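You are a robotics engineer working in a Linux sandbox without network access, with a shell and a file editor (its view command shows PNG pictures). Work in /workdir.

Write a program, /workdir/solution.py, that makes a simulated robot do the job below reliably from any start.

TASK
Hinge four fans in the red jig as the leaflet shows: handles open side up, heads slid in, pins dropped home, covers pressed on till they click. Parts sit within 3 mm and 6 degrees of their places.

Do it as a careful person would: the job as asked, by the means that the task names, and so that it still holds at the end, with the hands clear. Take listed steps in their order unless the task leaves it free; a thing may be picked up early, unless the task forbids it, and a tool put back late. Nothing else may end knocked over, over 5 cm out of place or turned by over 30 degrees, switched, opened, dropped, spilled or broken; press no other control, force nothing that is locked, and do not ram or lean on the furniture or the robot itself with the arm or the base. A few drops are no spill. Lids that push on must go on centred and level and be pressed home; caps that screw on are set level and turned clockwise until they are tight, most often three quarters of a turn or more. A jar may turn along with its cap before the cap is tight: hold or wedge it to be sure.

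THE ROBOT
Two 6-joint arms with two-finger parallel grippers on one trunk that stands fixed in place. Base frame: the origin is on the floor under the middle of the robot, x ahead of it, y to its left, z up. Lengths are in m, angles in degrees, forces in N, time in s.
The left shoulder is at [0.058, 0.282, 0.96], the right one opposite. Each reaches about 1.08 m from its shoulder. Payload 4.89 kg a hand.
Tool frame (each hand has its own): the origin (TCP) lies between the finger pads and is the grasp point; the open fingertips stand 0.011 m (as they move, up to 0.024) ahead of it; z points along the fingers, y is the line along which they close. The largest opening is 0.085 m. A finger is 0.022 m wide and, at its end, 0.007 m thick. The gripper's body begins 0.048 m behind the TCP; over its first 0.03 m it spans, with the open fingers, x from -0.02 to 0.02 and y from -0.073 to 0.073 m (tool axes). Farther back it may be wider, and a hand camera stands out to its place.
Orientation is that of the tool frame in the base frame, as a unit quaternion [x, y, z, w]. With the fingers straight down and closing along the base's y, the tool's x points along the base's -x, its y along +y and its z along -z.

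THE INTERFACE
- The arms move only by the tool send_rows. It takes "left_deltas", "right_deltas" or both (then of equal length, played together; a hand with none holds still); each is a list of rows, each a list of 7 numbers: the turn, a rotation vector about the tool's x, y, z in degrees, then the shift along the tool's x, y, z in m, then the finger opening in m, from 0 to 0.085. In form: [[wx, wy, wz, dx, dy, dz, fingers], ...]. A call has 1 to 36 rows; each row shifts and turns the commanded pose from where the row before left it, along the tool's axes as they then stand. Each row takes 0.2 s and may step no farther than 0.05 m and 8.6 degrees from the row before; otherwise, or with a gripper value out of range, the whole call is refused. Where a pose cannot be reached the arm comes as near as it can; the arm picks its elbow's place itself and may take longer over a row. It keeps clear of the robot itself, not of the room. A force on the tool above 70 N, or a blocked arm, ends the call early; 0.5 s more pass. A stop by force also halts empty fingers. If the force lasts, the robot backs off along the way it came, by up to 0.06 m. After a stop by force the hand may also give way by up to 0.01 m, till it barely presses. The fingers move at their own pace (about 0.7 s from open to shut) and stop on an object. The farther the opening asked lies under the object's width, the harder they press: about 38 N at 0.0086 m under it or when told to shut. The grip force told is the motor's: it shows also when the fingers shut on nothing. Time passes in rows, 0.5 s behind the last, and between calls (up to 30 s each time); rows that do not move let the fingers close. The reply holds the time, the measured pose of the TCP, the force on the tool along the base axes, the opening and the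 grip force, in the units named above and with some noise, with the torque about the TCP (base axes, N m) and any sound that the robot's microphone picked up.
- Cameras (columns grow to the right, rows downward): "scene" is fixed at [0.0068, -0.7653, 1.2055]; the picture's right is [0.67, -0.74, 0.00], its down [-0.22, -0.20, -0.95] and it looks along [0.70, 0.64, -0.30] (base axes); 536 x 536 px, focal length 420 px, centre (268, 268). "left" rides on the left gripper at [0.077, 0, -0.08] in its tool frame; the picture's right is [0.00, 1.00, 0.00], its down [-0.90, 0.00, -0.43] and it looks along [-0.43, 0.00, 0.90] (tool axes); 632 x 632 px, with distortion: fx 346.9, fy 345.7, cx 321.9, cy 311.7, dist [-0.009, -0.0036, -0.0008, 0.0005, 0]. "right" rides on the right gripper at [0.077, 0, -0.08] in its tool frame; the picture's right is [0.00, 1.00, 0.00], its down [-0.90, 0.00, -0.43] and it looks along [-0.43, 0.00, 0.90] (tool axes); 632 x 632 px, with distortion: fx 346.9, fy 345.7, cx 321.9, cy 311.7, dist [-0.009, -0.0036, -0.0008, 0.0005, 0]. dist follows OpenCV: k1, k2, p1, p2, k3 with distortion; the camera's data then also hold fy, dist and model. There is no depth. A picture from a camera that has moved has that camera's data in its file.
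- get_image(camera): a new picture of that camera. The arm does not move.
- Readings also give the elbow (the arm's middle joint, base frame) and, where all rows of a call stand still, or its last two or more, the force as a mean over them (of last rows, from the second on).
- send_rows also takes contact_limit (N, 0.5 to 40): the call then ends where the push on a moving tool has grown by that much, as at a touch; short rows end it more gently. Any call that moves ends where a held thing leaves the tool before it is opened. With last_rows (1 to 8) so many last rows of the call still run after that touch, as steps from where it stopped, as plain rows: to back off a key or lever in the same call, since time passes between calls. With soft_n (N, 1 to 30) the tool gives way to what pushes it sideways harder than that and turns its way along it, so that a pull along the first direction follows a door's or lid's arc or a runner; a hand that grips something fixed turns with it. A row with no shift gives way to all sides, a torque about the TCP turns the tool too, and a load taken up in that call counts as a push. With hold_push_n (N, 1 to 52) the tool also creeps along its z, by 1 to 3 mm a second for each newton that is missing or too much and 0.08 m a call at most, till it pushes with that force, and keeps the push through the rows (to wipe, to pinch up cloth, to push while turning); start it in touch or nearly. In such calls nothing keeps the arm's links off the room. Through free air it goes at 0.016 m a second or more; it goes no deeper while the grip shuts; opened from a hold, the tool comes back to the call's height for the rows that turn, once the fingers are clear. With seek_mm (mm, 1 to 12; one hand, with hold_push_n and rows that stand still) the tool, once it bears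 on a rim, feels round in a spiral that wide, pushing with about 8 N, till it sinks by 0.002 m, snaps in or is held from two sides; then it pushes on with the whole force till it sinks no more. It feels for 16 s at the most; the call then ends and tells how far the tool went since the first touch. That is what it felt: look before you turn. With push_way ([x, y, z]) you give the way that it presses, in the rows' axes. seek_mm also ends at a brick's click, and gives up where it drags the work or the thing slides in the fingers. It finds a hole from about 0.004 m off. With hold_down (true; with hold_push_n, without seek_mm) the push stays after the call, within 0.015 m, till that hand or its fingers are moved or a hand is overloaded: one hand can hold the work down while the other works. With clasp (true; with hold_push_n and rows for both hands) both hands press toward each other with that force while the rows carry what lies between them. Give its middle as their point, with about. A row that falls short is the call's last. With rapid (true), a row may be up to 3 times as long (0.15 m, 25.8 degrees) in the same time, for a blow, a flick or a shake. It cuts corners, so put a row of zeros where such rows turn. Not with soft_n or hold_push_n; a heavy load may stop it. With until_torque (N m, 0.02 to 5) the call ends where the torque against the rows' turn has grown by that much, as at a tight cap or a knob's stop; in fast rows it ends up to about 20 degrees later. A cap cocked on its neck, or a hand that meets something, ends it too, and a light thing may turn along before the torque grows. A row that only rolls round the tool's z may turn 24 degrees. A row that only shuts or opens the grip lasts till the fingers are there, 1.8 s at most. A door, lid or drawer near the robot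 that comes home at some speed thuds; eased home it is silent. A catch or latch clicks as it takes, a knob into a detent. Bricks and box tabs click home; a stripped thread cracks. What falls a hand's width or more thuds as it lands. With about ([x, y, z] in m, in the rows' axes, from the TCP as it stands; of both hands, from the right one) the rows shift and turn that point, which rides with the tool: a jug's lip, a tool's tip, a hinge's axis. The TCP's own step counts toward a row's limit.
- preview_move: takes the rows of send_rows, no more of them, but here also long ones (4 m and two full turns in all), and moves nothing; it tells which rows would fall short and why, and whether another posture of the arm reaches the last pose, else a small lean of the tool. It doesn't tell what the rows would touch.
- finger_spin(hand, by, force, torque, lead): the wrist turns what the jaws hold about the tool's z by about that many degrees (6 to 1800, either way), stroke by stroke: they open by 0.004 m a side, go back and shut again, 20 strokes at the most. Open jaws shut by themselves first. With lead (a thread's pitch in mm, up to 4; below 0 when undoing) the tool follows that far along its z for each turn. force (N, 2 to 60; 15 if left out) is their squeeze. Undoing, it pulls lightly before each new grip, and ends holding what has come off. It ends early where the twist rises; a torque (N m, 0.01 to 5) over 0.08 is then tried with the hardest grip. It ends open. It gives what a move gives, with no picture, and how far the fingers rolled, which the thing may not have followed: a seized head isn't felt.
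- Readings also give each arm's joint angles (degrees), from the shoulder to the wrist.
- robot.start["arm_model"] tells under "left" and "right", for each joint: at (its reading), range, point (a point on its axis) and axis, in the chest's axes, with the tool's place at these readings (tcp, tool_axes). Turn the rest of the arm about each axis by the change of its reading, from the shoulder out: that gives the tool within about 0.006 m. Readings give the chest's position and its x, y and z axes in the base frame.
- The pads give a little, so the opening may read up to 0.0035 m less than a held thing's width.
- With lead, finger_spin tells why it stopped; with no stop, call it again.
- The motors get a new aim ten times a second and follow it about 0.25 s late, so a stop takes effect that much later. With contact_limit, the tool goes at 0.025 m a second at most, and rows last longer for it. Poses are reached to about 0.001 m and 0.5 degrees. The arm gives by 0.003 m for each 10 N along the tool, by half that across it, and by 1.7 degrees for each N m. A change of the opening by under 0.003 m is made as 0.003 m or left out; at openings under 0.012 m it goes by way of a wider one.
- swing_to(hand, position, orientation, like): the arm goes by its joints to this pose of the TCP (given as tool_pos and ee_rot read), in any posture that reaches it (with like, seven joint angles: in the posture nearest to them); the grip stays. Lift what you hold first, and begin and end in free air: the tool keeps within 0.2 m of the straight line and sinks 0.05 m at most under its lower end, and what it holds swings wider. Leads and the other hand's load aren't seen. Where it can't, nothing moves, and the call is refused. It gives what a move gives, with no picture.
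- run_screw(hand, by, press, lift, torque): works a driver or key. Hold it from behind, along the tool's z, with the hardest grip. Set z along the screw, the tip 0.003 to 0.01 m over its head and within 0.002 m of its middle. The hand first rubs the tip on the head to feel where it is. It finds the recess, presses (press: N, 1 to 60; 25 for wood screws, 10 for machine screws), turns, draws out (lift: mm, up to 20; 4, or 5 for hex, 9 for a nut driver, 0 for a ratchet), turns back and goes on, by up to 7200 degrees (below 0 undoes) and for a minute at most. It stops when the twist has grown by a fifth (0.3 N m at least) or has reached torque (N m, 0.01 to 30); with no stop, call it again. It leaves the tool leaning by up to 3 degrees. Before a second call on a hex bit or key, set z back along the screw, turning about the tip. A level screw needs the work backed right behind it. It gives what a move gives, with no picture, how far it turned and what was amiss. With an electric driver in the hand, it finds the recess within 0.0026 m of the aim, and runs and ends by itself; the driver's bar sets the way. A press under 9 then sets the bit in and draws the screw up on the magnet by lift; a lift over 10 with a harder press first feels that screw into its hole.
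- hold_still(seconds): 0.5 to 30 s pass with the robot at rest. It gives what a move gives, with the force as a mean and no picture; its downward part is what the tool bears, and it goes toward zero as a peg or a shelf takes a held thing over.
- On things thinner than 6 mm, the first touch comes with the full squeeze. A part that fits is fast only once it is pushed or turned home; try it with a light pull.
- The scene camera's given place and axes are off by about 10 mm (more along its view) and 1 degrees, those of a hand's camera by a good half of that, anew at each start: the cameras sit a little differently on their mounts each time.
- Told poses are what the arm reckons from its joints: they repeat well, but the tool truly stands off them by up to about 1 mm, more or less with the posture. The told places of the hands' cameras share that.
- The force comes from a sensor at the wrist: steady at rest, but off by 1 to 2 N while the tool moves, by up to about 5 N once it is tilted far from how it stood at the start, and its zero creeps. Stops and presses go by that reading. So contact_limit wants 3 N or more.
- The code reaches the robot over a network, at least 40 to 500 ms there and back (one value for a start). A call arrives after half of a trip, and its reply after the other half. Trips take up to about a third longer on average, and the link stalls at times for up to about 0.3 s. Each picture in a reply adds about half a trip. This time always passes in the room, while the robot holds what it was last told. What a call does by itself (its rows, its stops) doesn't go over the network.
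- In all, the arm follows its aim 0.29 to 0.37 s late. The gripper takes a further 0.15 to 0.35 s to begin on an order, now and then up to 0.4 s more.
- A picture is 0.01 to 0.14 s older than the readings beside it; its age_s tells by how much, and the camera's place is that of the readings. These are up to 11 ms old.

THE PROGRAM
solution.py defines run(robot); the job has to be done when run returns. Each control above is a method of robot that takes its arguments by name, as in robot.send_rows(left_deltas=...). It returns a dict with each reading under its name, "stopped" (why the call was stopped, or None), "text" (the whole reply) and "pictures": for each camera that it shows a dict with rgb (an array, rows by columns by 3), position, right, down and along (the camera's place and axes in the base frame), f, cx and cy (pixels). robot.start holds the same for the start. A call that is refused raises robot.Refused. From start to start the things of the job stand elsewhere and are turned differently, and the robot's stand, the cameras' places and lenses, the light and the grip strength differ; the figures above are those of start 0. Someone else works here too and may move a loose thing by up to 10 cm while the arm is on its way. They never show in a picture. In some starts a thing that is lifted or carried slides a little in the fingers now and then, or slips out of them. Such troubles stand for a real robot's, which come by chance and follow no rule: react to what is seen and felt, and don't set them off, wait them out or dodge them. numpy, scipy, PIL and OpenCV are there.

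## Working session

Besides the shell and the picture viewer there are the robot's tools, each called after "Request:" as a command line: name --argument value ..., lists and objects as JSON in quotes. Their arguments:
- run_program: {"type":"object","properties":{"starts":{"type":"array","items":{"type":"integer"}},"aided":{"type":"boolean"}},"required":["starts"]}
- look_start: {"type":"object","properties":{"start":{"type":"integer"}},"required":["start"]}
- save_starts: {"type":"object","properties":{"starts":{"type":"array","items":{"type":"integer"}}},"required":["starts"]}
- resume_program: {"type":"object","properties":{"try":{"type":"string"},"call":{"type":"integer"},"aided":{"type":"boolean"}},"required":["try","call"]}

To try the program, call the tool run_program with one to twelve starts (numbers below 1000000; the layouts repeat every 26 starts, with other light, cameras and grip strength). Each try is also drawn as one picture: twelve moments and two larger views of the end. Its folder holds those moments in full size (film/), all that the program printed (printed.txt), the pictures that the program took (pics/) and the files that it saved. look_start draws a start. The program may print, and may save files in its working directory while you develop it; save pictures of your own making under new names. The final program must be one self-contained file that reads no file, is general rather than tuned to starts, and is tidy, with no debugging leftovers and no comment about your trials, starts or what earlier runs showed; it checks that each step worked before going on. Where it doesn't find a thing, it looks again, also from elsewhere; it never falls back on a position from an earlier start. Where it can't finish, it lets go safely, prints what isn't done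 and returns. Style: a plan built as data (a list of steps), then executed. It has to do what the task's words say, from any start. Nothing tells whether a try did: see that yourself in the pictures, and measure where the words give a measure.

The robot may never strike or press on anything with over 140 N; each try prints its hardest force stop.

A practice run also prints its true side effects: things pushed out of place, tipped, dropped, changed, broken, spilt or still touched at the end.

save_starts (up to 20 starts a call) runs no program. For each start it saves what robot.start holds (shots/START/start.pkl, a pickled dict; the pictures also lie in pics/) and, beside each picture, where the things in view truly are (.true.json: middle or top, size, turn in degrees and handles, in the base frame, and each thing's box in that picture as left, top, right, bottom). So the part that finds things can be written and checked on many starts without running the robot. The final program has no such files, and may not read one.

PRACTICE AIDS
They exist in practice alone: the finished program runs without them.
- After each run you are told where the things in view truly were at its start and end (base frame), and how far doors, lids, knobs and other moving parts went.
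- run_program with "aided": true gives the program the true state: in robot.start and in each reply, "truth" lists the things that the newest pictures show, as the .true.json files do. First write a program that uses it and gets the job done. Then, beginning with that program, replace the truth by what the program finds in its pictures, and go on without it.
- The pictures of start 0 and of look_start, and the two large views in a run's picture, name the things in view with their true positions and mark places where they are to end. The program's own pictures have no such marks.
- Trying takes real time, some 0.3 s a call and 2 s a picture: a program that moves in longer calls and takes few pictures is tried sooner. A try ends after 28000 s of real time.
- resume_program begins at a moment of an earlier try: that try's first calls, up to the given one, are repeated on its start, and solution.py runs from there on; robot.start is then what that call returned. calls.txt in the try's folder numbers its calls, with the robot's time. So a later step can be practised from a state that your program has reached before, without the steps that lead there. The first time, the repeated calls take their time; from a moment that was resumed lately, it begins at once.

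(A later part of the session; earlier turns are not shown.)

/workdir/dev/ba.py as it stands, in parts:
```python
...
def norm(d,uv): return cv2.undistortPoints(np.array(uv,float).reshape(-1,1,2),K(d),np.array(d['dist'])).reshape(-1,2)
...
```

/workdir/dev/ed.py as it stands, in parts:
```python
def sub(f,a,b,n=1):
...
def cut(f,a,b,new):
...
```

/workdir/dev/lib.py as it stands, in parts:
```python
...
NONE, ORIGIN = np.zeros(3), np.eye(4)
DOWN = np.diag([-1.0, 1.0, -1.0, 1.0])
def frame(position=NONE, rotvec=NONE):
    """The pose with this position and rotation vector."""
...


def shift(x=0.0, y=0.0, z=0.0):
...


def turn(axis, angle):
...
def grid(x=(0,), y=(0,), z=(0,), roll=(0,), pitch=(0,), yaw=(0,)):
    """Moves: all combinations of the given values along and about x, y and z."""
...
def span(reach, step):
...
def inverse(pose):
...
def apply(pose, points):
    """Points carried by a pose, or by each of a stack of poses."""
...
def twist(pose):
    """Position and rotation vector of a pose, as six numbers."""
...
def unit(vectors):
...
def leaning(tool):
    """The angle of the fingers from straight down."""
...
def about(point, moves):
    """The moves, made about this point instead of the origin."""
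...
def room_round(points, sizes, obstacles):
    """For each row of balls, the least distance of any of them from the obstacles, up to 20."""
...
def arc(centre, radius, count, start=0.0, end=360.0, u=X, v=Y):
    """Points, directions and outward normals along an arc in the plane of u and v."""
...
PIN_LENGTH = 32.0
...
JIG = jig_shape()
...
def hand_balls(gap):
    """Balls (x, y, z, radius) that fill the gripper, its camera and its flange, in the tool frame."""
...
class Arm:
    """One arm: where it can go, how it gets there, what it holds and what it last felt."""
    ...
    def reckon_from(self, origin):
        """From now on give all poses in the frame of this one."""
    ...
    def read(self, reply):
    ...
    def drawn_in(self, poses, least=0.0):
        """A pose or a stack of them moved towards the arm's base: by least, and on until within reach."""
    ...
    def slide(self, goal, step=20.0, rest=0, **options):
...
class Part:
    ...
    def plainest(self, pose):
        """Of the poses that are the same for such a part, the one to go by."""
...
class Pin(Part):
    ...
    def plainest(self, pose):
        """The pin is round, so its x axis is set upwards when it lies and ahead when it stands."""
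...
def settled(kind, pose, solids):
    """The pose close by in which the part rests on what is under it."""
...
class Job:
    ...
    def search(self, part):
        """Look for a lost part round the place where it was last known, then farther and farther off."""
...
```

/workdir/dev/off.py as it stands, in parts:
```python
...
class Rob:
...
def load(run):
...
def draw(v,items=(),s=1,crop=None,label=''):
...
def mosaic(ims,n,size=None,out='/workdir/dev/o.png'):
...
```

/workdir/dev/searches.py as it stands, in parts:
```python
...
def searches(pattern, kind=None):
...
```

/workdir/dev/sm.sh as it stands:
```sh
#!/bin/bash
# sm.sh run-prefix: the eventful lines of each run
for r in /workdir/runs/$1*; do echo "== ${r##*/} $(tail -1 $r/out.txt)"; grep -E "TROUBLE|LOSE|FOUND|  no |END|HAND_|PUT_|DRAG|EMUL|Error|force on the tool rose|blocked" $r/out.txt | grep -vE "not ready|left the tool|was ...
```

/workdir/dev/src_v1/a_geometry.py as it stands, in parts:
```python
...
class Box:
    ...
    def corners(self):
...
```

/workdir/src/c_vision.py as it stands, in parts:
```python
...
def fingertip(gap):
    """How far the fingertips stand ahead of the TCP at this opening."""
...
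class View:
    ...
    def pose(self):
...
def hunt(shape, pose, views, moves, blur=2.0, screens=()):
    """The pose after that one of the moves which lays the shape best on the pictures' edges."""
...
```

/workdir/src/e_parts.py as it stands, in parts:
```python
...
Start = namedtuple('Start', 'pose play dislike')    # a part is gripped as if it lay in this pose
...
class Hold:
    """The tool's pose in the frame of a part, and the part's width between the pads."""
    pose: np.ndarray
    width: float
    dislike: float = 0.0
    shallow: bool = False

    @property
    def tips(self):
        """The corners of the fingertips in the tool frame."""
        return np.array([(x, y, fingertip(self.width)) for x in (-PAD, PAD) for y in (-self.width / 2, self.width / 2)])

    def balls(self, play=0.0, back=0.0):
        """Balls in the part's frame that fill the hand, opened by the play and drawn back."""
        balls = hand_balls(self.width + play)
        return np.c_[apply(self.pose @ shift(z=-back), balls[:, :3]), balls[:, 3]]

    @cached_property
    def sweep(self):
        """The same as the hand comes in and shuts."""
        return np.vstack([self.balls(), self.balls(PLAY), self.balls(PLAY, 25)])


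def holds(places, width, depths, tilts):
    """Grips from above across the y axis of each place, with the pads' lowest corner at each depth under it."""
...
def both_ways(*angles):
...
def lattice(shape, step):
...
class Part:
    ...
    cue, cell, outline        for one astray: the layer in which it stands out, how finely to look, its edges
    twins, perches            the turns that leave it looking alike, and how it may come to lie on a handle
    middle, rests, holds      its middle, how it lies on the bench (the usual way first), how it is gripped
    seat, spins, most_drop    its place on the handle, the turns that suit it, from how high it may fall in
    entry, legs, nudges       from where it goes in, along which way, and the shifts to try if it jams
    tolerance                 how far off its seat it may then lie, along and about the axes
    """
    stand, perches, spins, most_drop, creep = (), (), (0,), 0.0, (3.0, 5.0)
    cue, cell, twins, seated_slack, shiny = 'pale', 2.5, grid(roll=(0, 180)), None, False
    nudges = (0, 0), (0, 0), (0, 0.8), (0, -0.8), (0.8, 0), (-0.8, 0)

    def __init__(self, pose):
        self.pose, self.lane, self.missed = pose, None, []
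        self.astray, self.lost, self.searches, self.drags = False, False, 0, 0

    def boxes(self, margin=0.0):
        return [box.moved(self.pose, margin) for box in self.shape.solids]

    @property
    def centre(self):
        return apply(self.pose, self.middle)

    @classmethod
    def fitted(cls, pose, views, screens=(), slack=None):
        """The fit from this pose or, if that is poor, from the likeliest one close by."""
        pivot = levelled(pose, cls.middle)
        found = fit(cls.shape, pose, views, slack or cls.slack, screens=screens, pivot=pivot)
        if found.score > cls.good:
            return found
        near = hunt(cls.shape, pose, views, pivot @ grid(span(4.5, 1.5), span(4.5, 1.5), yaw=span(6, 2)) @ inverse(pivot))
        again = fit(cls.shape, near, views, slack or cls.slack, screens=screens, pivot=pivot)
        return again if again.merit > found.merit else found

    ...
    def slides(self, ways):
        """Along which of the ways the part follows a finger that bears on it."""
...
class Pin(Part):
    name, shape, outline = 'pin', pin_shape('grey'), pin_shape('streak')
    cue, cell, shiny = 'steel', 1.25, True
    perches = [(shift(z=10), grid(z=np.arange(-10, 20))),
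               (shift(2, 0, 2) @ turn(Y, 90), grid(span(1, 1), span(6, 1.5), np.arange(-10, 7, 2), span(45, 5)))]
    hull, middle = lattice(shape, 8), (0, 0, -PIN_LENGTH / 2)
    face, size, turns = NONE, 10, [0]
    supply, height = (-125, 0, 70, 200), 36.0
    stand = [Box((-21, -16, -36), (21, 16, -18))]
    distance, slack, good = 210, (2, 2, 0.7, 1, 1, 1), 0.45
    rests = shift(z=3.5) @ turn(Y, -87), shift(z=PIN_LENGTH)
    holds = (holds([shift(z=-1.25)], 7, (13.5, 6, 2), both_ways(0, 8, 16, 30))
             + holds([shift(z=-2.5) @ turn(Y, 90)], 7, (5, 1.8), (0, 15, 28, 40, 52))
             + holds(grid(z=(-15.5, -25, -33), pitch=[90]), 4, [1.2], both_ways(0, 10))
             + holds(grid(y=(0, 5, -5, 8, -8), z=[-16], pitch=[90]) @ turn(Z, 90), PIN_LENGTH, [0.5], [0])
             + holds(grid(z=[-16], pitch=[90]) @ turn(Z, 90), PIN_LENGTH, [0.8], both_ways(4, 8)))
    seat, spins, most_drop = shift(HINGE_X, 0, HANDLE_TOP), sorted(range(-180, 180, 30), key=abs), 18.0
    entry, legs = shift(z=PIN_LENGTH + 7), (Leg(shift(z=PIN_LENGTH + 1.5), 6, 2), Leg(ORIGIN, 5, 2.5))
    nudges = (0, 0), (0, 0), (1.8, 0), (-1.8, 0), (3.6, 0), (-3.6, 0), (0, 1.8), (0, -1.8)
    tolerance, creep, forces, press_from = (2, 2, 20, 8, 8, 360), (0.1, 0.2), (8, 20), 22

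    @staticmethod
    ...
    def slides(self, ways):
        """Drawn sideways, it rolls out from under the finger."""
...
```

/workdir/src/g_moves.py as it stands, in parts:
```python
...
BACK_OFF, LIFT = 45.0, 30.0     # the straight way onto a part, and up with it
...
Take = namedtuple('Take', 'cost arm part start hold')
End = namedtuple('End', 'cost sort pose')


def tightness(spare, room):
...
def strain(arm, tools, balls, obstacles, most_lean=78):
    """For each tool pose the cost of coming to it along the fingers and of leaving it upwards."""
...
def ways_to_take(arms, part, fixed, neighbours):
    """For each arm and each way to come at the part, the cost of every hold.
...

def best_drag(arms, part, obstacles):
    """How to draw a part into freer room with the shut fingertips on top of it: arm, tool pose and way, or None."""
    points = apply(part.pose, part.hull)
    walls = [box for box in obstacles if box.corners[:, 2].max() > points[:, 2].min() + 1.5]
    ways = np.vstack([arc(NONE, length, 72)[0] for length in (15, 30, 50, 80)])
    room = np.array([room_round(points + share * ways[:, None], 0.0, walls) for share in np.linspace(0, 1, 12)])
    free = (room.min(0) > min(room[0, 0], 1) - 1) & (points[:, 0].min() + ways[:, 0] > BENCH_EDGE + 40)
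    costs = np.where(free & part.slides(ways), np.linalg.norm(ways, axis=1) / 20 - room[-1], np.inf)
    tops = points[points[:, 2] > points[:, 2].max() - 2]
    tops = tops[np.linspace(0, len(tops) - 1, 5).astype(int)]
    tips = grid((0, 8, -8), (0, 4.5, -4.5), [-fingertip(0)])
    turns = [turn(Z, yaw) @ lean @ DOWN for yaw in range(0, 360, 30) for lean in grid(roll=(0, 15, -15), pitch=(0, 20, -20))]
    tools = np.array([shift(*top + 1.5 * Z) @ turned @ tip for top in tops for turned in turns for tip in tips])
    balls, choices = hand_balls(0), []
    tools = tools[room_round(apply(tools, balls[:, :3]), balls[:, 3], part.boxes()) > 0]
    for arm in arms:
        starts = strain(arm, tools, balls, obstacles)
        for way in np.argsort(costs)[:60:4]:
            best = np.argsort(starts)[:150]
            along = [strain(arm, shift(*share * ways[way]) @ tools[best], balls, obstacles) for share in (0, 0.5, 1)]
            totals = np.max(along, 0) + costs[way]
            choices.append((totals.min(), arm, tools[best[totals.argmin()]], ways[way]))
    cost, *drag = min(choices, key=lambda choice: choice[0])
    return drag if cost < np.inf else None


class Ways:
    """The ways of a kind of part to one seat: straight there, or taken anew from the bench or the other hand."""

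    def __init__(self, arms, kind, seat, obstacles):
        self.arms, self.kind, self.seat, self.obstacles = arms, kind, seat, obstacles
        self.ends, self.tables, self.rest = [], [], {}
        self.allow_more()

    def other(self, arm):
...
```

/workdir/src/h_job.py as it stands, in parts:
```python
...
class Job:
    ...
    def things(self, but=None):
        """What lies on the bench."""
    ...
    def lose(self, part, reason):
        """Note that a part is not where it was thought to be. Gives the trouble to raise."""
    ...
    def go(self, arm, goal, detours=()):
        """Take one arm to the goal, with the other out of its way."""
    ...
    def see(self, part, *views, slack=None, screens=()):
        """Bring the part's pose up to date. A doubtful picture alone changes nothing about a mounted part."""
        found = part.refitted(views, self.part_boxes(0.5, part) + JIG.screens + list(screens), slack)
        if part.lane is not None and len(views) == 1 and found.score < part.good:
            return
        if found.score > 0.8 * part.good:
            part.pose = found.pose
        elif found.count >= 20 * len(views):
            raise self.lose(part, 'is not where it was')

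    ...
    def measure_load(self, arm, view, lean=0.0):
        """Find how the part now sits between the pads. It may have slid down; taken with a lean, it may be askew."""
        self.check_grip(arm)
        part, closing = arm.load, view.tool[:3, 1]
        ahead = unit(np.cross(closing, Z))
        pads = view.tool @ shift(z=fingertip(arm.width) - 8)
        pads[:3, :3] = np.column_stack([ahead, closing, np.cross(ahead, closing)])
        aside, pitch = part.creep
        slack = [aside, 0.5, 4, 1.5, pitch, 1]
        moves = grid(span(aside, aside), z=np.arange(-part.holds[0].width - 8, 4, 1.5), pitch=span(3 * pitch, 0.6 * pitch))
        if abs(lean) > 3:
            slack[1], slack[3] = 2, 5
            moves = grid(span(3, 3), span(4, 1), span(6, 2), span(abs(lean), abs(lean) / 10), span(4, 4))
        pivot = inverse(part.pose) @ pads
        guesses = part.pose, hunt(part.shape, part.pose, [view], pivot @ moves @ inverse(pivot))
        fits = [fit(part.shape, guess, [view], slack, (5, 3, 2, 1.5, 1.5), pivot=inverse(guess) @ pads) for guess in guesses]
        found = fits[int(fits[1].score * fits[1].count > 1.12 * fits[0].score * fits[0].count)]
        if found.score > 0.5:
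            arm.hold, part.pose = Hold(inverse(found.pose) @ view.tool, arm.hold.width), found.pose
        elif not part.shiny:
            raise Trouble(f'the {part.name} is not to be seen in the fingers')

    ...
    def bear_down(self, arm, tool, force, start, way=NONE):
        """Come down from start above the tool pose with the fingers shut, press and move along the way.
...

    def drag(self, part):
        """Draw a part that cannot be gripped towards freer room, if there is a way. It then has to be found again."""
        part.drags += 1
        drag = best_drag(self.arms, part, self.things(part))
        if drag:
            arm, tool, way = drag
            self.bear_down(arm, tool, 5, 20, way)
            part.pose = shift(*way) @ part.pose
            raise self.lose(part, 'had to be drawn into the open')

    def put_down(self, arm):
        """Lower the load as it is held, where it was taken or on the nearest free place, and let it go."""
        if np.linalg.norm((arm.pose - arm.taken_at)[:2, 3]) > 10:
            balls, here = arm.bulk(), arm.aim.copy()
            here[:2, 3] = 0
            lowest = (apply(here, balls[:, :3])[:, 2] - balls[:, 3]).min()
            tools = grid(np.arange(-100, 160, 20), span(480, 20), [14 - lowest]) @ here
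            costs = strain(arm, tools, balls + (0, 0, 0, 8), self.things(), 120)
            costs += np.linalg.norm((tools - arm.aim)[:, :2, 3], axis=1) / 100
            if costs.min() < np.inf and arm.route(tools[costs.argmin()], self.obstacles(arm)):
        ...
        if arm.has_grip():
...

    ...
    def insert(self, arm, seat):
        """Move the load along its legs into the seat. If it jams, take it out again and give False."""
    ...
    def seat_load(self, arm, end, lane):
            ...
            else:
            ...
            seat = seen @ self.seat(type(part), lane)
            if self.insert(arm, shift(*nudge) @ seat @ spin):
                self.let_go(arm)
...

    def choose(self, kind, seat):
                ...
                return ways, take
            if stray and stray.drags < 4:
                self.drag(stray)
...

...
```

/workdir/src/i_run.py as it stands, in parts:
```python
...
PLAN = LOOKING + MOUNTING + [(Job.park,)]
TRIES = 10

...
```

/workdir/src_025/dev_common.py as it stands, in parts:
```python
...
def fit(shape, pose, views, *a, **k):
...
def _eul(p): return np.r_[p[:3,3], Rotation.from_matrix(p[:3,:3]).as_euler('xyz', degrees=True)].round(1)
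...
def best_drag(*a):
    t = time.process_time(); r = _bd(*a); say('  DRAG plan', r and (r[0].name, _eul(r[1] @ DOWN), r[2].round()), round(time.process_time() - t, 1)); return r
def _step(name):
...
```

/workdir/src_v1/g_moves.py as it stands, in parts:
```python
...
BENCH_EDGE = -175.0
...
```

```bash
cd /workdir; cp -r src src_031; cd dev; python3 - <<'E'
from ed import *
sub('e_parts.py', "hull, middle = lattice(shape, 8), (0, 0, -PIN_LENGTH / 2)", "hull, middle = lattice(shape, 4), (0, 0, -PIN_LENGTH / 2)")
sub('e_parts.py', '''    @classmethod
    def stands(cls, parts):
        """The block lies along''', '''    @property
    def lies(self):
        return abs(self.pose[2, 2]) < 0.8

    def refitted(self, views, screens, slack):
        """One that lies can only have rolled aside."""
        if not self.lies:
            return super().refitted(views, screens, slack)
        rolled = hunt(self.outline, self.pose, views, about(self.middle, grid(y=span(6, 1), roll=span(9, 3))), 1.0, screens)
        return fit(self.outline, rolled, views, (0.1, 2, 0.3, 3, 0.1, 0.1), (2, 1.5), screens, shift(*self.middle))

    @classmethod
    def stands(cls, parts):
        """The block lies along''')
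sub('h_job.py', """        part, closing = arm.load, view.tool[:3, 1]
""", """        part, closing = arm.load, view.tool[:3, 1]
        if isinstance(part, Pin) and part.lies:
            return
""")
sub('h_job.py', "if self.insert(arm, shift(*nudge) @ seat @ spin):", "if self.insert(arm, seat @ spin @ shift(*nudge)):")
cut('g_moves.py', 'def best_drag(', 'class Ways:', '''def fingertips_at(spots):
    """Tool poses, turned and leaning in many ways, with the middle of the shut fingertips at each spot."""
    turns = grid(yaw=range(0, 360, 30))[:, None] @ grid(roll=(0, 15, -15), pitch=(0, 20, -20)) @ DOWN
    return np.array([shift(*spot) @ turns @ shift(z=-fingertip(0)) for spot in spots]).reshape(-1, 4, 4)


def shifting_tools(part, way, on_top):
    """Tool poses from which the shut fingertips move the part along the way: on top of it, or close behind it."""
    points, balls = apply(part.pose, part.hull), hand_balls(0)
    if on_top:
        tops = points[points[:, 2] > points[:, 2].max() - 2]
        tools = fingertips_at(tops[np.linspace(0, len(tops) - 1, 5).astype(int)] + 1.5 * Z)
        tools = (tools[:, None] @ grid((0, 8, -8), (0, 4.5, -4.5))).reshape(-1, 4, 4)
    else:
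        back, side = -unit(way), unit(np.cross(way, Z))
        rear = ((points - part.centre) @ back)[np.abs((points - part.centre) @ side) < 12].max()
        tools = fingertips_at([part.centre + (rear + gap) * back + aside * side
                               for gap in (6, 9, 12, 15) for aside in (0, 5, -5)])
        tools[:, 2, 3] += points[:, 2].min() + 1 - (apply(tools, balls[:, :3])[..., 2] - balls[:, 3]).min(1)
    room = room_round(apply(tools, balls[:, :3]), balls[:, 3], part.boxes())
    return tools[(room > 1 - on_top) & (room < 5)]


def best_drag(arms, part, obstacles):
    """How to move a part into freer room, or None. Drawing it and pushing it are favoured by turns."""
    points, balls, choices = apply(part.pose, part.hull), hand_balls(0), []
    walls = [box for box in obstacles if box.corners[:, 2].max() > points[:, 2].min() + 1.5]
    ways = np.vstack([arc(NONE, length, 72)[0] for length in (9, 15, 30, 50, 80)])
    room = np.array([room_round(points + share * ways[:, None], 0.0, walls) for share in np.linspace(0, 1, 12)])
    free = (room.min(0) > min(room[0, 0], 1) - 1) & (points[:, 0].min() + ways[:, 0] > BENCH_EDGE + 40)
    overhead = room_round(part.centre + 45 * Z + ways[:, None], 20.0, walls)
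    costs = np.where(free, np.linalg.norm(ways, axis=1) / 20 - room[-1] - overhead / 2, np.inf)
    for on_top in (True, False):
        fitting = np.where(part.slides(ways) | (not on_top), costs, np.inf) + 8 * (on_top == part.drags % 2)
        for index in np.argsort(fitting)[:40:4]:
            tools = shifting_tools(part, ways[index], on_top)
            tools = np.random.default_rng(0).permutation(tools)[:1000]
            for arm in arms * (len(tools) > 0):
                along = [strain(arm, shift(*share * ways[index]) @ tools, balls, obstacles) for share in (0, 0.5, 1)]
                totals = np.max(along, 0) + fitting[index]
                choices.append(Drag(totals.min(), arm, tools[totals.argmin()], ways[index], on_top))
    return min((drag for drag in choices if drag.cost < np.inf), key=lambda drag: drag.cost, default=None)


''')
sub('g_moves.py', "End = namedtuple('End', 'cost sort pose')\n", "End = namedtuple('End', 'cost sort pose')\nDrag = namedtuple('Drag', 'cost arm tool way on_top')\n")
cut('h_job.py', '    def drag(self, part):', '    def put_down(', '''    def push(self, arm, tool, way):
        """Come down to the tool pose with the fingers shut, and move along the way unless something holds them up."""
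        arm.gap = 0.0
        self.go(arm, shift(z=20) @ tool)
        arm.slide(tool, step=3, rest=1, contact_limit=4)
        arm.slide(shift(*way) @ arm.aim, step=3, rest=1, contact_limit=6)
        arm.slide(arm.drawn_in(shift(z=BACK_OFF) @ arm.aim), rest=2)

    def drag(self, part):
        """Move a part that cannot be gripped towards freer room, if there is a way. It then has to be found again."""
        drag = best_drag(self.arms, part, self.things(part))
        part.drags += 1
        if drag is None:
            return
        if drag.on_top:
            self.bear_down(drag.arm, drag.tool, 5, 20, drag.way)
        else:
            self.push(drag.arm, drag.tool, drag.way)
        part.pose = shift(*drag.way) @ part.pose
        raise self.lose(part, 'had to be moved into the open')

''')
sub('h_job.py', "if stray and stray.drags < 4:", "if stray and stray.drags < 6:")
sub('i_run.py', "TRIES = 10", "TRIES = 14")
sub('dev_common.py', "r and (r[0].name, _eul(r[1] @ DOWN), r[2].round())", "r and (r.arm.name, _eul(r.tool @ DOWN), r.way.round(), r.on_top, round(r.cost, 1))")
E
cd ..; dev/mk.sh 12 0 0 1 0; cat dev/why.py | head -30
```

```text
2205 solution.py
from plan_all import *
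for s in (1,2,5,13,16,17,18,23,24):
    job=world(s); obs=job.obstacles()
    for p in job.loose(Handle):
        st,op,tab=ways_to_take(job.arms,p,[o for o in obs],job.obstacles(p))
        if np.isfinite(tab).any(): continue
        print(s,J[s],'handle',p.pose[:2,3],round(heading(p.pose)))
        a=job.left; G=Handle.grasps()[0]; rows=[]
        for skew in (0,-20,20,-30,30,-40,40,-48,48,-55,55):
            sw=standing_room(Handle,[p.pose@turn(Z,x) for x in np.linspace(0,skew,6)],job.obstacles(p)).min()
            T=p.pose@turn(Z,skew)@G; sp=np.min([a.joints(t)[0] for t in (T,T@shift(z=-45),shift(z=35)@T)],0)
            for g in np.flatnonzero(sp>3):
                gap=min(31+abs(skew),85)
                c=[a.clearance([T[g],T[g]@shift(z=-45)],hand_balls(gap),[o]).min() for o in obs]; k=np.argmin(c)
                rows.append((c[k],skew,tl(G[g]),round(sp[g]),k,round(sw)))
        rows.sort(reverse=True); print('   ',[(round(r[0],1),)+r[1:] for r in rows[:4]])
```

```bash
cd /workdir/dev; cat > dragtest.py <<'E'
from searches import *
import time
def eul(p): return np.r_[p[:3,3], Rotation.from_matrix(p[:3,:3]).as_euler('xyz', degrees=True)].round().astype(int)
def arms_of(s):
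    n=int(s['run'].split('start')[1]); arms=[Arm(Rob(n),k) for k in ('right','left')]
    for a in arms:
        a.reckon_from(a.origin); a.reckon_from(inverse(s['views'][0].origin))
    return tuple(arms)
if __name__=='__main__':
  for run,first in (('031_start26',76),('031_start26',111),('031_start27',99),('031_start27',104),('031_start28',88),('031_start28',94),('031_start28',101)):
    s=[s for s in searches(run,'pin') if s['first']==first][0]; p=s['part']; p.pose=p.plainest(s['found']); arms=arms_of(s)
    obs=s['fixed']+[b for k in s['known'] for b in k.boxes()]
    for d in (0,1):
        p.drags=d; t=time.time(); r=best_drag(arms,p,obs)
        print(run,eul(p.pose),d,r and (r.arm.name,eul(r.tool@DOWN),r.way.round(),r.on_top,round(r.cost,1)),round(time.time()-t,1))
E
python3 dragtest.py | sed 's/array//g; s/  */ /g'
cat > seetest.py <<'E'
from off import *
import re
ims=[]
for r in sorted(glob.glob('/workdir/runs/03[01]*')+glob.glob('/workdir/runs/028_start1[02]')):
    name=r.split('/')[-1]; V=load(name); L=open(r+'/out.txt').read().splitlines()
    for a,b in zip(L,L[1:]):
        m=re.search(r'grip pin.* at \[(.*?)\]',a); k=re.search(r'see pin v(\d+).* sc (\S+)',b)
        if not (m and k): continue
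        e=np.array(m[1].split(),float); pose=frame(e[:3],Rotation.from_euler('xyz',e[3:],degrees=True).as_rotvec(degrees=True)); p=Pin(pose)
        if not p.lies: continue
        v=V[int(k[1])]; f=p.refitted([v],JIG.screens,None); print(name[4:],k[1],'old',k[2],'new',round(f.score,2),f.count,twist(inverse(pose@shift(*p.middle))@f.pose@shift(*p.middle)).round(1)[1:4])
        ims.append(draw(v,[(Pin.outline,f.pose)],s=3,crop=(apply(f.pose,p.middle),110)))
mosaic(ims[:32],8,220)
E
python3 seetest.py
```

```text
031_start26 [ 56 12 9 0 -88 -157] 0 ('right', ([ 42, 5, 35, -15, 0, 90]), ([-14., -6., 0.]), True, np.float64(-21.1)) 3.3
031_start26 [ 56 12 9 0 -88 -157] 1 ('right', ([ 42, 5, 35, -15, 0, 90]), ([-14., -6., 0.]), True, np.float64(-13.1)) 3.3
031_start26 [ 69 -173 18 0 -71 177] 0 ('right', ([ 70, -189, 44, 15, 0, -30]), ([-28., -11., 0.]), True, np.float64(-27.3)) 2.9
031_start26 [ 69 -173 18 0 -71 177] 1 ('right', ([ 70, -189, 44, 15, 0, -30]), ([-28., -11., 0.]), True, np.float64(-19.3)) 3.0
031_start27 [ 53 68 9 0 -87 102] 0 ('right', ([48, 79, 38, 0, 0, 90]), ([-5., 8., 0.]), True, np.float64(0.8)) 3.7
031_start27 [ 53 68 9 0 -87 102] 1 ('right', ([48, 79, 38, 0, 0, 90]), ([-5., 8., 0.]), True, np.float64(8.8)) 3.7
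031_start27 [ 48 76 9 0 -88 100] 0 ('right', ([ 48, 87, 37, 15, 0, -90]), ([-2., -9., 0.]), True, np.float64(-1.7)) 3.9
031_start27 [ 48 76 9 0 -88 100] 1 ('right', ([ 48, 87, 37, 15, 0, -90]), ([-2., -9., 0.]), True, np.float64(6.3)) 3.7
031_start28 [ 44 15 9 0 -88 -91] 0 ('right', ([ 48, -1, 31, -15, 0, 90]), ([-15., 1., 0.]), False, np.float64(1.2)) 3.3
031_start28 [ 44 15 9 0 -88 -91] 1 ('right', ([ 48, -1, 31, -15, 0, 90]), ([-15., 1., 0.]), False, np.float64(-6.8)) 3.5
031_start28 [ 51 15 9 0 -88 -94] 0 ('right', ([ 38, 5, 35, 15, 0, -90]), ([-4., -8., 0.]), True, np.float64(0.1)) 3.2
031_start28 [ 51 15 9 0 -88 -94] 1 ('right', ([ 38, 5, 35, 15, 0, -90]), ([-4., -8., 0.]), True, np.float64(8.1)) 3.2
031_start28 [ 50 21 9 0 -87 -165] 0 ('right', ([ 37, 13, 36, 15, 0, -90]), ([-24., -18., 0.]), True, np.float64(-13.5)) 3.8
031_start28 [ 50 21 9 0 -87 -165] 1 ('right', ([ 37, 13, 36, 15, 0, -90]), ([-24., -18., 0.]), True, np.float64(-5.5)) 3.8
start10 82 old 0.52 new 0.68 50 [-0.  -0.  -0.1]
start10 85 old 0.85 new 0.3 10 [-1.5 -0.  -3.3]
start10 111 old 0.53 new 0.48 56 [0.1 0.1 3.6]
start12 79 old 0.55 new 0.53 51 [-1.1  0.1 -0.5]
start12 82 old 0.7 new 0.15 9 [1.9 0.  3. ]
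start12 93 old 0.54 new 0.43 51 [-0.3  0.   3.3]
start12 96 old 0.7 new 0.45 10 [-1.1 -0.   0.1]
start11 67 old 0.91 new 0.58 50 [-0.6  0.1 -1.6]
start11 70 old 0.45 new 0.5 10 [-1.9  0.  -3.1]
start11 81 old 0.86 new 0.48 50 [ 0.1 -0.1 -1.6]
start11 84 old 0.7 new 0.5 10 [0.  0.  5.9]
start11 95 old 0.7 new 0.74 50 [ 0.  -0.1 -1.5]
start11 98 old 0.85 new 0.5 10 [-1.8  0.  -6.1]
start11 109 old 0.55 new 0.37 62 [-0.5 -0.  -0.2]
start11 179 old 0.51 new 0.41 93 [ 2.7 -0.   7.4]
start11 185 old 0.56 new 0.32 50 [-0.1 -0.  -3.4]
start11 186 old 0.48 new 0.42 50 [ 0.2 -0.  -0.2]
start11 192 old 0.56 new 0.27 59 [-0.9  0.1  0.1]
start11 213 old 0.5 new 0.32 50 [-0.2  0.  -3.1]
start11 219 old 0.49 new 0.39 51 [-0.8  0.  -0.6]
start11 225 old 0.44 new 0.28 50 [ 0.5 -0.1 -0.4]
start9 99 old 0.61 new 0.65 43 [-0.7 -0.  -0.3]
start9 102 old 0.85 new 0.48 62 [3.  0.  5.4]
start9 129 old 0.54 new 0.72 50 [-0.6  0.  -0.9]
start9 132 old 0.76 new 0.84 37 [ 0.9  0.  -0. ]
start26 67 old 0.0 new 0.23 44 [-0.9  0.  -2.8]
start26 70 old 0.75 new 0.5 17 [-1.2  0.1 -5.9]
start26 91 old 0.58 new 0.68 50 [-0.4 -0.1  0.2]
start26 94 old 0.6 new 0.2 10 [-0.1 -0.   0.1]
start27 70 old 0.47 new 0.44 59 [0.2 0.1 0.1]
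start27 85 old 0.58 new 0.52 50 [-3.2  0.   0.2]
start27 88 old 0.66 new 0.61 54 [0.2 0.  0. ]
start28 93 old 0.39 new 0.46 54 [ 0.1 -0.   0.6]
start28 117 old 0.64 new 0.56 50 [0.5 0.1 0.3]
start28 120 old 0.75 new 0.45 9 [-2.  0. -3.]
```

View /workdir/dev/o.png

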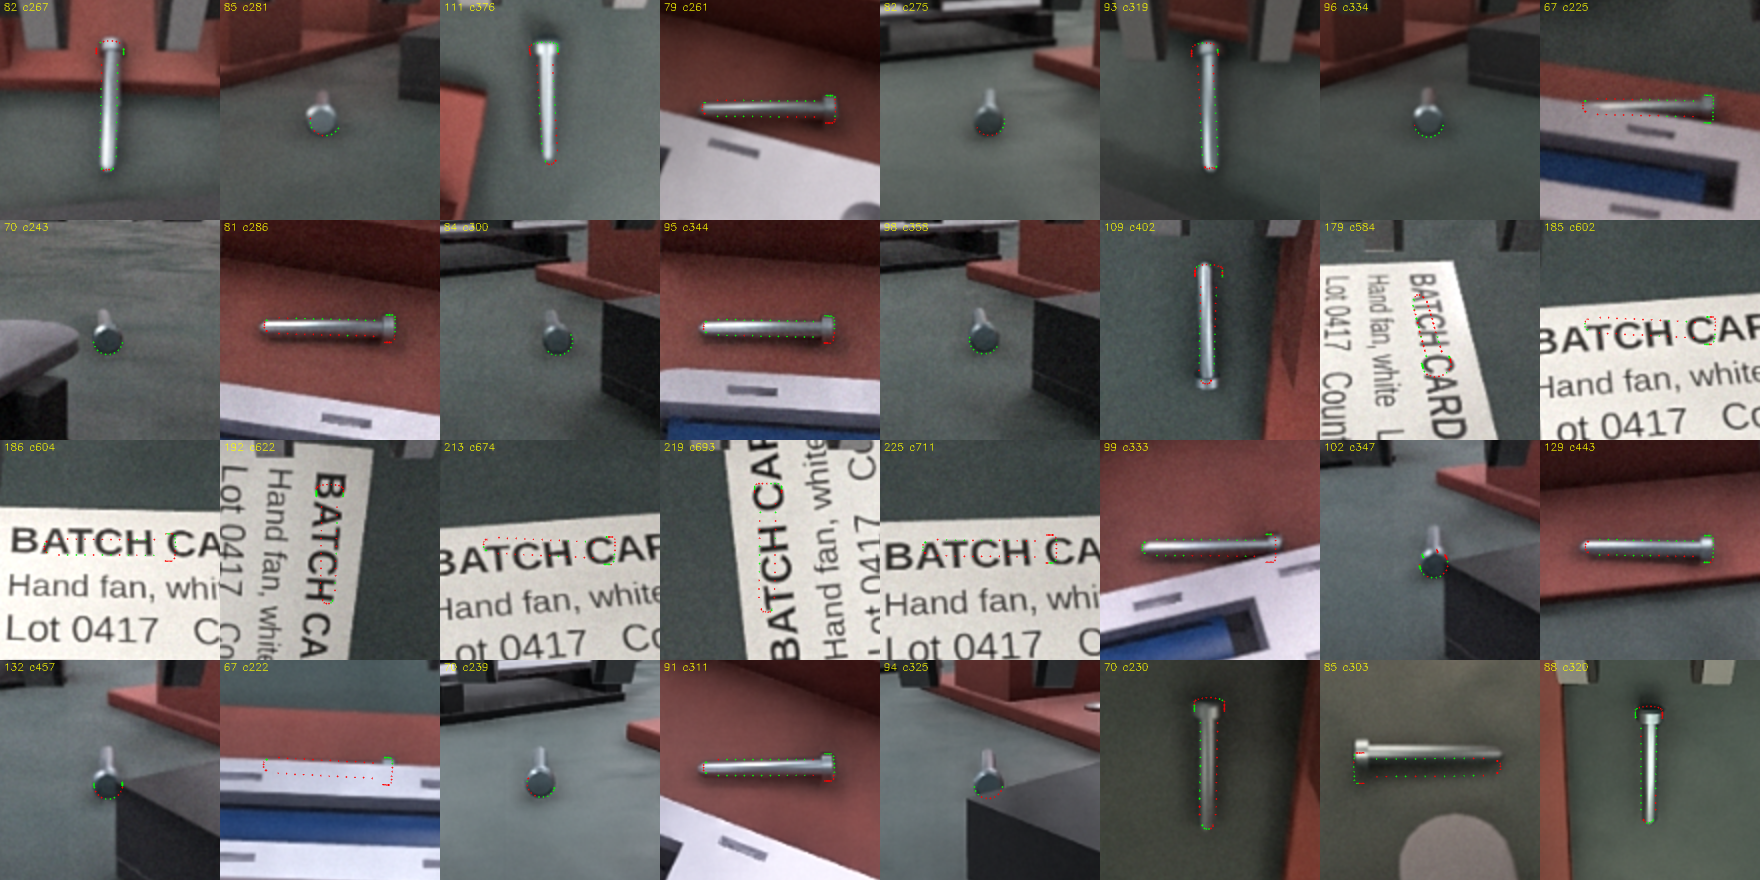

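```bash
cd /workdir/dev; python3 - <<'E'
from ed import *
cut('e_parts.py', '''    @property
    def lies(self):''', '''    @classmethod
    def stands(cls, parts):
        """The block lies along''', '''    @property
    def is_faint(self):
        """When it lies, its glint and its shadow blur its outline."""
        return abs(self.pose[2, 2]) < 0.8

    def starts(self):
        """In a tight place the hand leans a little about the shank."""
        return super().starts() + [Start(self.pose @ turn(Z, spin), 4.0, 2.0) for spin in both_ways(7, 12, 20)]

''')
sub('e_parts.py', "seated_slack, shiny = 'pale', 2.5, grid(roll=(0, 180)), None, False", "seated_slack, shiny, is_faint = 'pale', 2.5, grid(roll=(0, 180)), None, False, False")
sub('e_parts.py', "7, (5, 1.8), (0, 15, 28, 40, 52))", "7, (5, 1.8), (0, 15, 28, 40, 52))\n             + holds(grid(z=(-2.5, -9), pitch=[90]), 7, [0.7], [0])")
sub('e_parts.py', "holds(grid(z=(-15.5, -25, -33), pitch=[90]), 4, [1.2], both_ways(0, 10))", "holds(grid(z=(-15.5, -20, -25, -33), pitch=[90]), 4, (1.2, 0.3), both_ways(0, 10, 20))")
sub('h_job.py', """        if isinstance(part, Pin) and part.lies:
            return
""", """        if part.is_faint:
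            return
""")
sub('h_job.py', '''A doubtful picture alone changes nothing about a mounted part."""
''', '''One picture changes nothing about a faint part, nor a doubtful one about a mounted part."""
        if part.is_faint and len(views) == 1:
            return
''')
sub('g_moves.py', "grid(roll=(0, 15, -15), pitch=(0, 20, -20)) @ DOWN", "grid(roll=both_ways(15, 28) + [0], pitch=(0, 20, -20)) @ DOWN")
E
cd ..; dev/mk.sh 12 0 0 1 0; cd dev; cat > taketest.py <<'E'
from dragtest import *
for run,first in (('031_start26',76),('031_start26',81),('031_start26',111),('031_start26',126),('031_start27',99),('031_start27',104),('031_start28',88),('031_start28',94),('031_start28',101),('028_start11',86),('028_start9',115)):
    s=[s for s in searches(run,'pin') if s['first']==first][0]; p=s['part']; arms=arms_of(s)
    nb=[b for k in s['known'] for b in k.boxes()]
    p.pose=p.plainest(settled(Pin,s['found'],s['fixed']+nb))
    t=time.time(); W=ways_to_take(arms,p,s['fixed'],nb); a,st,c=min(W,key=lambda w:w[2].min()); h=p.holds[c.argmin()]
    print(run,eul(p.pose),a.name,'cost',c.min().round(1),'spin',round(twist(inverse(p.pose)@st.pose)[5]),'play',st.play,'hold',c.argmin(),h.width,h.pose[:3,3].round(1),'lean',round(leaning(st.pose@h.pose)),round(time.time()-t,1))
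E
python3 taketest.py
```

```text
2206 solution.py
031_start26 [  56   12   10    0  -86 -157] right cost inf spin 0 play 10.0 hold 0 7 [ 7.6  0.  11.9] lean 56 1.6
031_start26 [  43    7   10    0  -87 -157] right cost 11.2 spin -12 play 4.0 hold 148 32.0 [ 23.   5. -16.] lean 12 1.5
031_start26 [  69 -176   17    0  -74  171] right cost 3.7 spin 12 play 4.0 hold 105 4 [ 26.4   0.  -21.6] lean 12 1.4
031_start26 [  68 -171   20    0  -66 -176] right cost 3.7 spin 7 play 4.0 hold 105 4 [ 26.4   0.  -21.6] lean 7 1.5
031_start27 [ 53  68   9   0 -87 102] right cost 8.8 spin 7 play 4.0 hold 105 4 [ 26.4   0.  -21.6] lean 19 1.5
031_start27 [ 48  76  10   0 -86 100] right cost 13.8 spin 7 play 4.0 hold 55 7 [24.7  0.  -3.7] lean 13 1.5
031_start28 [ 44  15  10   0 -86 -91] right cost 1.9 spin 0 play 10.0 hold 83 4 [ 25.6   0.  -21.3] lean 6 1.5
031_start28 [ 51  15  10   0 -86 -94] right cost 5.6 spin -7 play 4.0 hold 83 4 [ 25.6   0.  -21.3] lean 9 1.5
031_start28 [  50   21   10    0  -87 -165] right cost inf spin 0 play 10.0 hold 0 7 [ 7.6  0.  11.9] lean 57 1.5
028_start11 [  25    1    9    0  -87 -179] right cost 2.1 spin 0 play 10.0 hold 152 32.0 [ 23.   8. -16.] lean 3 1.4
028_start9 [ -24 -175   10    0  -87  174] right cost 1.6 spin 0 play 10.0 hold 153 32.0 [ 23.   8. -16.] lean 3 1.4
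```

Request:
run_program --starts '[26,27,28,30]'

```text
start 26: the program ran to its end; ended at 993 s after 446 calls; force stops 0; side effects: none; picture: runs/032_start26/film.png
truly, at the start (base frame, m): open fan handle middle [0.908, 0.061, 0.779], turned 168.0 degrees; loose fan head middle [0.781, -0.412, 0.792], turned -2.0 degrees; hinge pin middle [0.685, -0.184, 0.78], turned -80.0 degrees; open fan handle middle [0.914, 0.118, 0.779], turned 0.0 degrees; loose fan head middle [0.906, -0.418, 0.792], turned -2.0 degrees; hinge pin middle [0.691, -0.224, 0.78], turned -80.0 degrees; open fan handle middle [1.023, 0.201, 0.779], turned 62.0 degrees; loose fan head middle [0.778, -0.502, 0.792], turned -2.0 degrees; hinge pin middle [0.698, -0.263, 0.78], turned -80.0 degrees; open fan handle middle [0.918, 0.305, 0.779], turned 175.0 degrees; loose fan head middle [0.902, -0.508, 0.792], turned -2.0 degrees; hinge pin middle [0.705, -0.303, 0.78], turned -80.0 degrees; grey handle cover middle [0.739, 0.076, 0.774], turned 2.0 degrees; grey handle cover middle [0.738, 0.127, 0.774], turned 2.0 degrees; grey handle cover middle [0.736, 0.178, 0.774], turned 2.0 degrees; grey handle cover middle [0.735, 0.229, 0.774], turned 1.0 degrees
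truly, at the end (base frame, m): open fan handle middle [0.809, -0.306, 0.794], turned 0.0 degrees; loose fan head middle [0.886, -0.129, 0.794], turned 0.0 degrees; open fan handle middle [0.809, -0.215, 0.794], turned 0.0 degrees; loose fan head middle [0.886, -0.04, 0.794], turned 0.0 degrees; open fan handle middle [0.809, -0.125, 0.794], turned 0.0 degrees; loose fan head middle [0.886, -0.31, 0.794], turned 0.0 degrees; open fan handle middle [0.809, -0.035, 0.794], turned 0.0 degrees; loose fan head middle [0.886, -0.22, 0.794], turned 0.0 degrees; grey handle cover middle [0.809, -0.306, 0.814], turned -1.0 degrees; grey handle cover middle [0.809, -0.215, 0.814], turned 1.0 degrees; grey handle cover middle [0.809, -0.125, 0.814], turned 1.0 degrees; grey handle cover middle [0.809, -0.035, 0.814], turned 0.0 degrees; spray bottle middle [0.82, 0.45, 0.895], turned -90.0 degrees
truly, parts that move: kitchen scale tare button slides from 0 (shut) to 2 (open) mm: -0 at the start, -0 to -0 on the way, -0 at the end; spray bottle trigger turns from 0 (shut) to 20 (open) degrees: -0 at the start, -0 to -0 on the way, -0 at the end

start 27: the program ran to its end; ended at 5789 s after 1691 calls; force stops 0; side effects: none; picture: runs/032_start27/film.png
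truly, at the start (base frame, m): open fan handle middle [0.911, 0.05, 0.779], turned 0.0 degrees; loose fan head middle [0.819, -0.448, 0.792], turned 12.0 degrees; hinge pin middle [0.689, -0.178, 0.78], turned -100.0 degrees; open fan handle middle [0.877, 0.112, 0.779], turned 29.0 degrees; loose fan head middle [0.941, -0.422, 0.792], turned 12.0 degrees; hinge pin middle [0.682, -0.217, 0.78], turned -100.0 degrees; open fan handle middle [1.063, 0.175, 0.779], turned -111.0 degrees; loose fan head middle [0.838, -0.536, 0.792], turned 12.0 degrees; hinge pin middle [0.675, -0.257, 0.78], turned -100.0 degrees; open fan handle middle [0.926, 0.266, 0.779], turned -121.0 degrees; loose fan head middle [0.96, -0.51, 0.792], turned 12.0 degrees; hinge pin middle [0.668, -0.296, 0.78], turned -100.0 degrees; grey handle cover middle [0.733, 0.069, 0.774], turned 1.0 degrees; grey handle cover middle [0.732, 0.12, 0.774], turned 1.0 degrees; grey handle cover middle [0.731, 0.171, 0.774], turned 1.0 degrees; grey handle cover middle [0.731, 0.222, 0.774], turned 0.0 degrees
truly, at the end (base frame, m): open fan handle middle [0.809, -0.305, 0.794], turned 0.0 degrees; loose fan head middle [0.886, -0.13, 0.794], turned 0.0 degrees; open fan handle middle [0.809, -0.215, 0.794], turned 0.0 degrees; loose fan head middle [0.886, -0.04, 0.794], turned 1.0 degrees; open fan handle middle [0.809, -0.035, 0.794], turned 0.0 degrees; loose fan head middle [0.885, -0.309, 0.794], turned 0.0 degrees; open fan handle middle [0.809, -0.125, 0.794], turned 0.0 degrees; loose fan head middle [0.886, -0.219, 0.794], turned 0.0 degrees; grey handle cover middle [0.809, -0.215, 0.814], turned 0.0 degrees; grey handle cover middle [0.809, -0.125, 0.814], turned 0.0 degrees; grey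 handle cover middle [0.809, -0.035, 0.814], turned 0.0 degrees; grey handle cover middle [0.731, 0.222, 0.774], turned 0.0 degrees; spray bottle middle [0.82, 0.45, 0.895], turned -90.0 degrees
truly, parts that move: kitchen scale tare button slides from 0 (shut) to 2 (open) mm: -0 at the start, -0 to -0 on the way, -0 at the end; spray bottle trigger turns from 0 (shut) to 20 (open) degrees: -0 at the start, -0 to -0 on the way, -0 at the end
Not done: mount Pin -135.0 - the pin did not come between the fingers
Not done: press_home Pin -135.0 - no pin lies in the lane
Not done: mount Cover -135.0 - the lane is not ready for it
Not done: press_home Cover -135.0 - the lane is not ready for it

start 28: the program ran to its end; ended at 1355 s after 555 calls; force stops 0; side effects: none; picture: runs/032_start28/film.png
truly, at the start (base frame, m): open fan handle middle [0.834, 0.192, 0.779], turned 82.0 degrees; loose fan head middle [0.797, -0.489, 0.792], turned 4.0 degrees; hinge pin middle [0.71, -0.187, 0.78], turned -91.0 degrees; open fan handle middle [0.907, 0.085, 0.779], turned 22.0 degrees; loose fan head middle [0.922, -0.48, 0.792], turned 4.0 degrees; hinge pin middle [0.709, -0.227, 0.78], turned -91.0 degrees; open fan handle middle [0.817, 0.009, 0.779], turned -179.0 degrees; loose fan head middle [0.804, -0.579, 0.792], turned 4.0 degrees; hinge pin middle [0.708, -0.267, 0.78], turned -91.0 degrees; open fan handle middle [1.037, 0.175, 0.779], turned -83.0 degrees; loose fan head middle [0.929, -0.569, 0.792], turned 4.0 degrees; hinge pin middle [0.707, -0.307, 0.78], turned -91.0 degrees; grey handle cover middle [0.746, 0.056, 0.774], turned 5.0 degrees; grey handle cover middle [0.741, 0.106, 0.774], turned 5.0 degrees; grey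 handle cover middle [0.737, 0.157, 0.774], turned 5.0 degrees; grey handle cover middle [0.732, 0.208, 0.774], turned 4.0 degrees
truly, at the end (base frame, m): open fan handle middle [0.809, -0.175, 0.794], turned -1.0 degrees; loose fan head middle [0.886, -0.18, 0.794], turned 0.0 degrees; open fan handle middle [0.809, -0.265, 0.794], turned 0.0 degrees; loose fan head middle [0.886, -0.09, 0.794], turned -1.0 degrees; open fan handle middle [0.809, -0.355, 0.794], turned 0.0 degrees; loose fan head middle [0.886, -0.36, 0.794], turned 0.0 degrees; open fan handle middle [0.809, -0.085, 0.794], turned 0.0 degrees; loose fan head middle [0.887, -0.27, 0.794], turned 1.0 degrees; grey handle cover middle [0.809, -0.355, 0.814], turned 1.0 degrees; grey handle cover middle [0.809, -0.265, 0.814], turned 1.0 degrees; grey handle cover middle [0.809, -0.175, 0.814], turned 0.0 degrees; grey handle cover middle [0.809, -0.085, 0.814], turned 0.0 degrees; spray bottle middle [0.82, 0.4, 0.895], turned -90.0 degrees
truly, parts that move: kitchen scale tare button slides from 0 (shut) to 2 (open) mm: -0 at the start, -0 to -0 on the way, -0 at the end; spray bottle trigger turns from 0 (shut) to 20 (open) degrees: -0 at the start, -0 to -0 on the way, -0 at the end

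start 30: the program ran to its end; ended at 1167 s after 439 calls; force stops 0; side effects: none; picture: runs/032_start30/film.png
truly, at the start (base frame, m): open fan handle middle [0.894, 0.12, 0.779], turned 4.0 degrees; loose fan head middle [0.776, -0.363, 0.792], turned -10.0 degrees; hinge pin middle [0.693, -0.157, 0.78], turned -98.0 degrees; open fan handle middle [0.889, 0.163, 0.779], turned -1.0 degrees; loose fan head middle [0.899, -0.385, 0.792], turned -10.0 degrees; hinge pin middle [0.688, -0.197, 0.78], turned -98.0 degrees; open fan handle middle [0.907, 0.204, 0.779], turned 4.0 degrees; loose fan head middle [0.76, -0.451, 0.792], turned -10.0 degrees; hinge pin middle [0.683, -0.236, 0.78], turned -98.0 degrees; open fan handle middle [0.953, 0.317, 0.779], turned 124.0 degrees; loose fan head middle [0.883, -0.473, 0.792], turned -10.0 degrees; hinge pin middle [0.677, -0.276, 0.78], turned -98.0 degrees; grey handle cover middle [0.74, 0.126, 0.774], turned 11.0 degrees; grey handle cover middle [0.73, 0.176, 0.774], turned 11.0 degrees; grey handle cover middle [0.721, 0.226, 0.774], turned 11.0 degrees; grey handle cover middle [0.711, 0.276, 0.774], turned 10.0 degrees
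truly, at the end (base frame, m): open fan handle middle [0.809, -0.255, 0.794], turned 0.0 degrees; loose fan head middle [0.887, 0.01, 0.794], turned -1.0 degrees; open fan handle middle [0.809, -0.075, 0.794], turned 0.0 degrees; loose fan head middle [0.886, -0.08, 0.794], turned 1.0 degrees; open fan handle middle [0.809, -0.165, 0.794], turned 0.0 degrees; loose fan head middle [0.886, -0.26, 0.794], turned 1.0 degrees; open fan handle middle [0.809, 0.015, 0.794], turned 0.0 degrees; loose fan head middle [0.886, -0.17, 0.794], turned 0.0 degrees; grey handle cover middle [0.809, -0.255, 0.814], turned 0.0 degrees; grey handle cover middle [0.809, -0.165, 0.814], turned 0.0 degrees; grey handle cover middle [0.809, -0.075, 0.814], turned -1.0 degrees; grey handle cover middle [0.809, 0.015, 0.814], turned 1.0 degrees; spray bottle middle [0.82, 0.5, 0.895], turned -90.0 degrees
truly, parts that move: kitchen scale tare button slides from 0 (shut) to 2 (open) mm: -0 at the start, -0 to -0 on the way, -0 at the end
```

```bash
cd /workdir; N=26 dev/sm.sh 032 | grep -v "END ('spot"
```

```text
== 032_start26 [446 993] RESULT 32 of 32
201 DROP pin
216 FOUND pin v62-66 [-85. 116. 15.] [-89. 78.1 3.6 -0. -87.1 -82.5]
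226 FOUND pin v67-71 [-87. 62. 15.] [-89.2 78. 3.3 0. -87.3 -81.4]
255 DROP pin
270 FOUND pin v78-82 [-68. 0. 15.] [-87. 3.8 3.4 0. -87.1 -87.6]
302 DROP pin
317 FOUND pin v88-92 [-111. -93. 15.] [-111. -92.8 37. 0. -0. -0. ]
== 032_start27 [1691 5789] RESULT 28 of 32
209 DROP pin
224 no pin v65-69 [-85. 46. 15.] 
234 no pin v70-74 [-112. 0. 15.] 
244 no pin v75-79 [-112. 125. 15.] 
254 no pin v80-84 [12. 0. 15.] 
264 no pin v85-89 [ 12. 125. 15.] 
274 no pin v90-94 [-112. -125. 15.] 
284 no pin v95-99 [ 12. -125. 15.] 
295 no pin v100-104 [-112. 250. 15.] 
305 no pin v105-109 [ 12. 250. 15.] 
316 no pin v110-114 [138. 0. 15.] 
326 no pin v115-119 [138. 125. 15.] 
336 no pin v120-124 [ 138. -125. 15.] 
346 no pin v125-129 [-112. -250. 15.] 
357 no pin v130-134 [138. 250. 15.] 
369 no pin v135-139 [ 12. -250. 15.] 
382 no pin v140-144 [-112. 375. 15.] 
392 no pin v145-149 [ 12. 375. 15.] 
403 no pin v150-154 [ 138. -250. 15.] 
415 no pin v155-159 [138. 375. 15.] 
427 no pin v160-164 [-112. -375. 15.] 
437 no pin v165-169 [ 12. -375. 15.] 
449 no pin v170-174 [-112. 500. 15.] 
465 no pin v177-181 [ 138. -375. 15.] 
== 032_start28 [555 1355] RESULT 32 of 32
199 DROP pin
214 FOUND pin v62-66 [-68. 172. 15.] [-85.7 165.2 3.6 -0. -86.6 -90.5]
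247 DROP pin
262 FOUND pin v73-77 [ 0. -0. 15.] [ -22.1 -1.5 9.5 0. -86.9 -176.9]
305 DROP pin
320 FOUND pin v87-91 [ 42. -29. 15.] [ 58. 7.8 9.3 -0. -87.3 -166.2]
320 DRAG plan ('right', ([ 46.3, 7. , 38.5, 0. , 0. , -150. ]), ([-14., -5., 0.]), True, (-23.1)) 4.8
325 LOSE pin None [ 43.7 3.3 9.3 -0. -87.3 -166.2] had to be moved into the open (0.82, 261)
325 TROUBLE the pin had to be moved into the open
335 FOUND pin v92-96 [28. -1. 15.] [ 46.1 1.8 9.6 0. -87.1 -167. ]
378 DROP pin
393 FOUND pin v106-110 [ 45. -135. 15.] [ 65.9 -201.2 19.2 0. -55.7 -18.2]
403 FOUND pin v111-115 [ 78. -205. 15.] [ 65.1 -199.9 3.5 -0. -89.1 -30.1]
403 DRAG plan ('right', ([ 55.9, -202.1, 31.7, 0. , 0. , 0. ]), ([-50., 7., 0.]), True, (-11.7)) 3.5
407 LOSE pin None [ 15.5 -193.4 3.5 -0. -89.1 -30.1] had to be moved into the open (0.91, 544)
407 TROUBLE the pin had to be moved into the open
417 FOUND pin v116-120 [ 29. -201. 15.] [ 66.6 -201.1 6.5 -180. -86.7 132.1]
427 FOUND pin v121-125 [ 77. -213. 15.] [ 67.2 -201.9 6.7 180. -87.3 131.4]
== 032_start30 [439 1167] RESULT 32 of 32
189 DROP pin
206 FOUND pin v59-63 [-69. 172. 15.] [-85.6 160.1 3.6 -0. -87.1 -86.7]
241 DROP pin
256 FOUND pin v70-74 [-68. 1. 15.] [-87. -17.1 3.4 -0. -87.1 -88.2]
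296 DROP pin
311 FOUND pin v83-87 [-125. -116. 15.] [-126.1 -116.4 36.5 -0. -0. 0. ]
```

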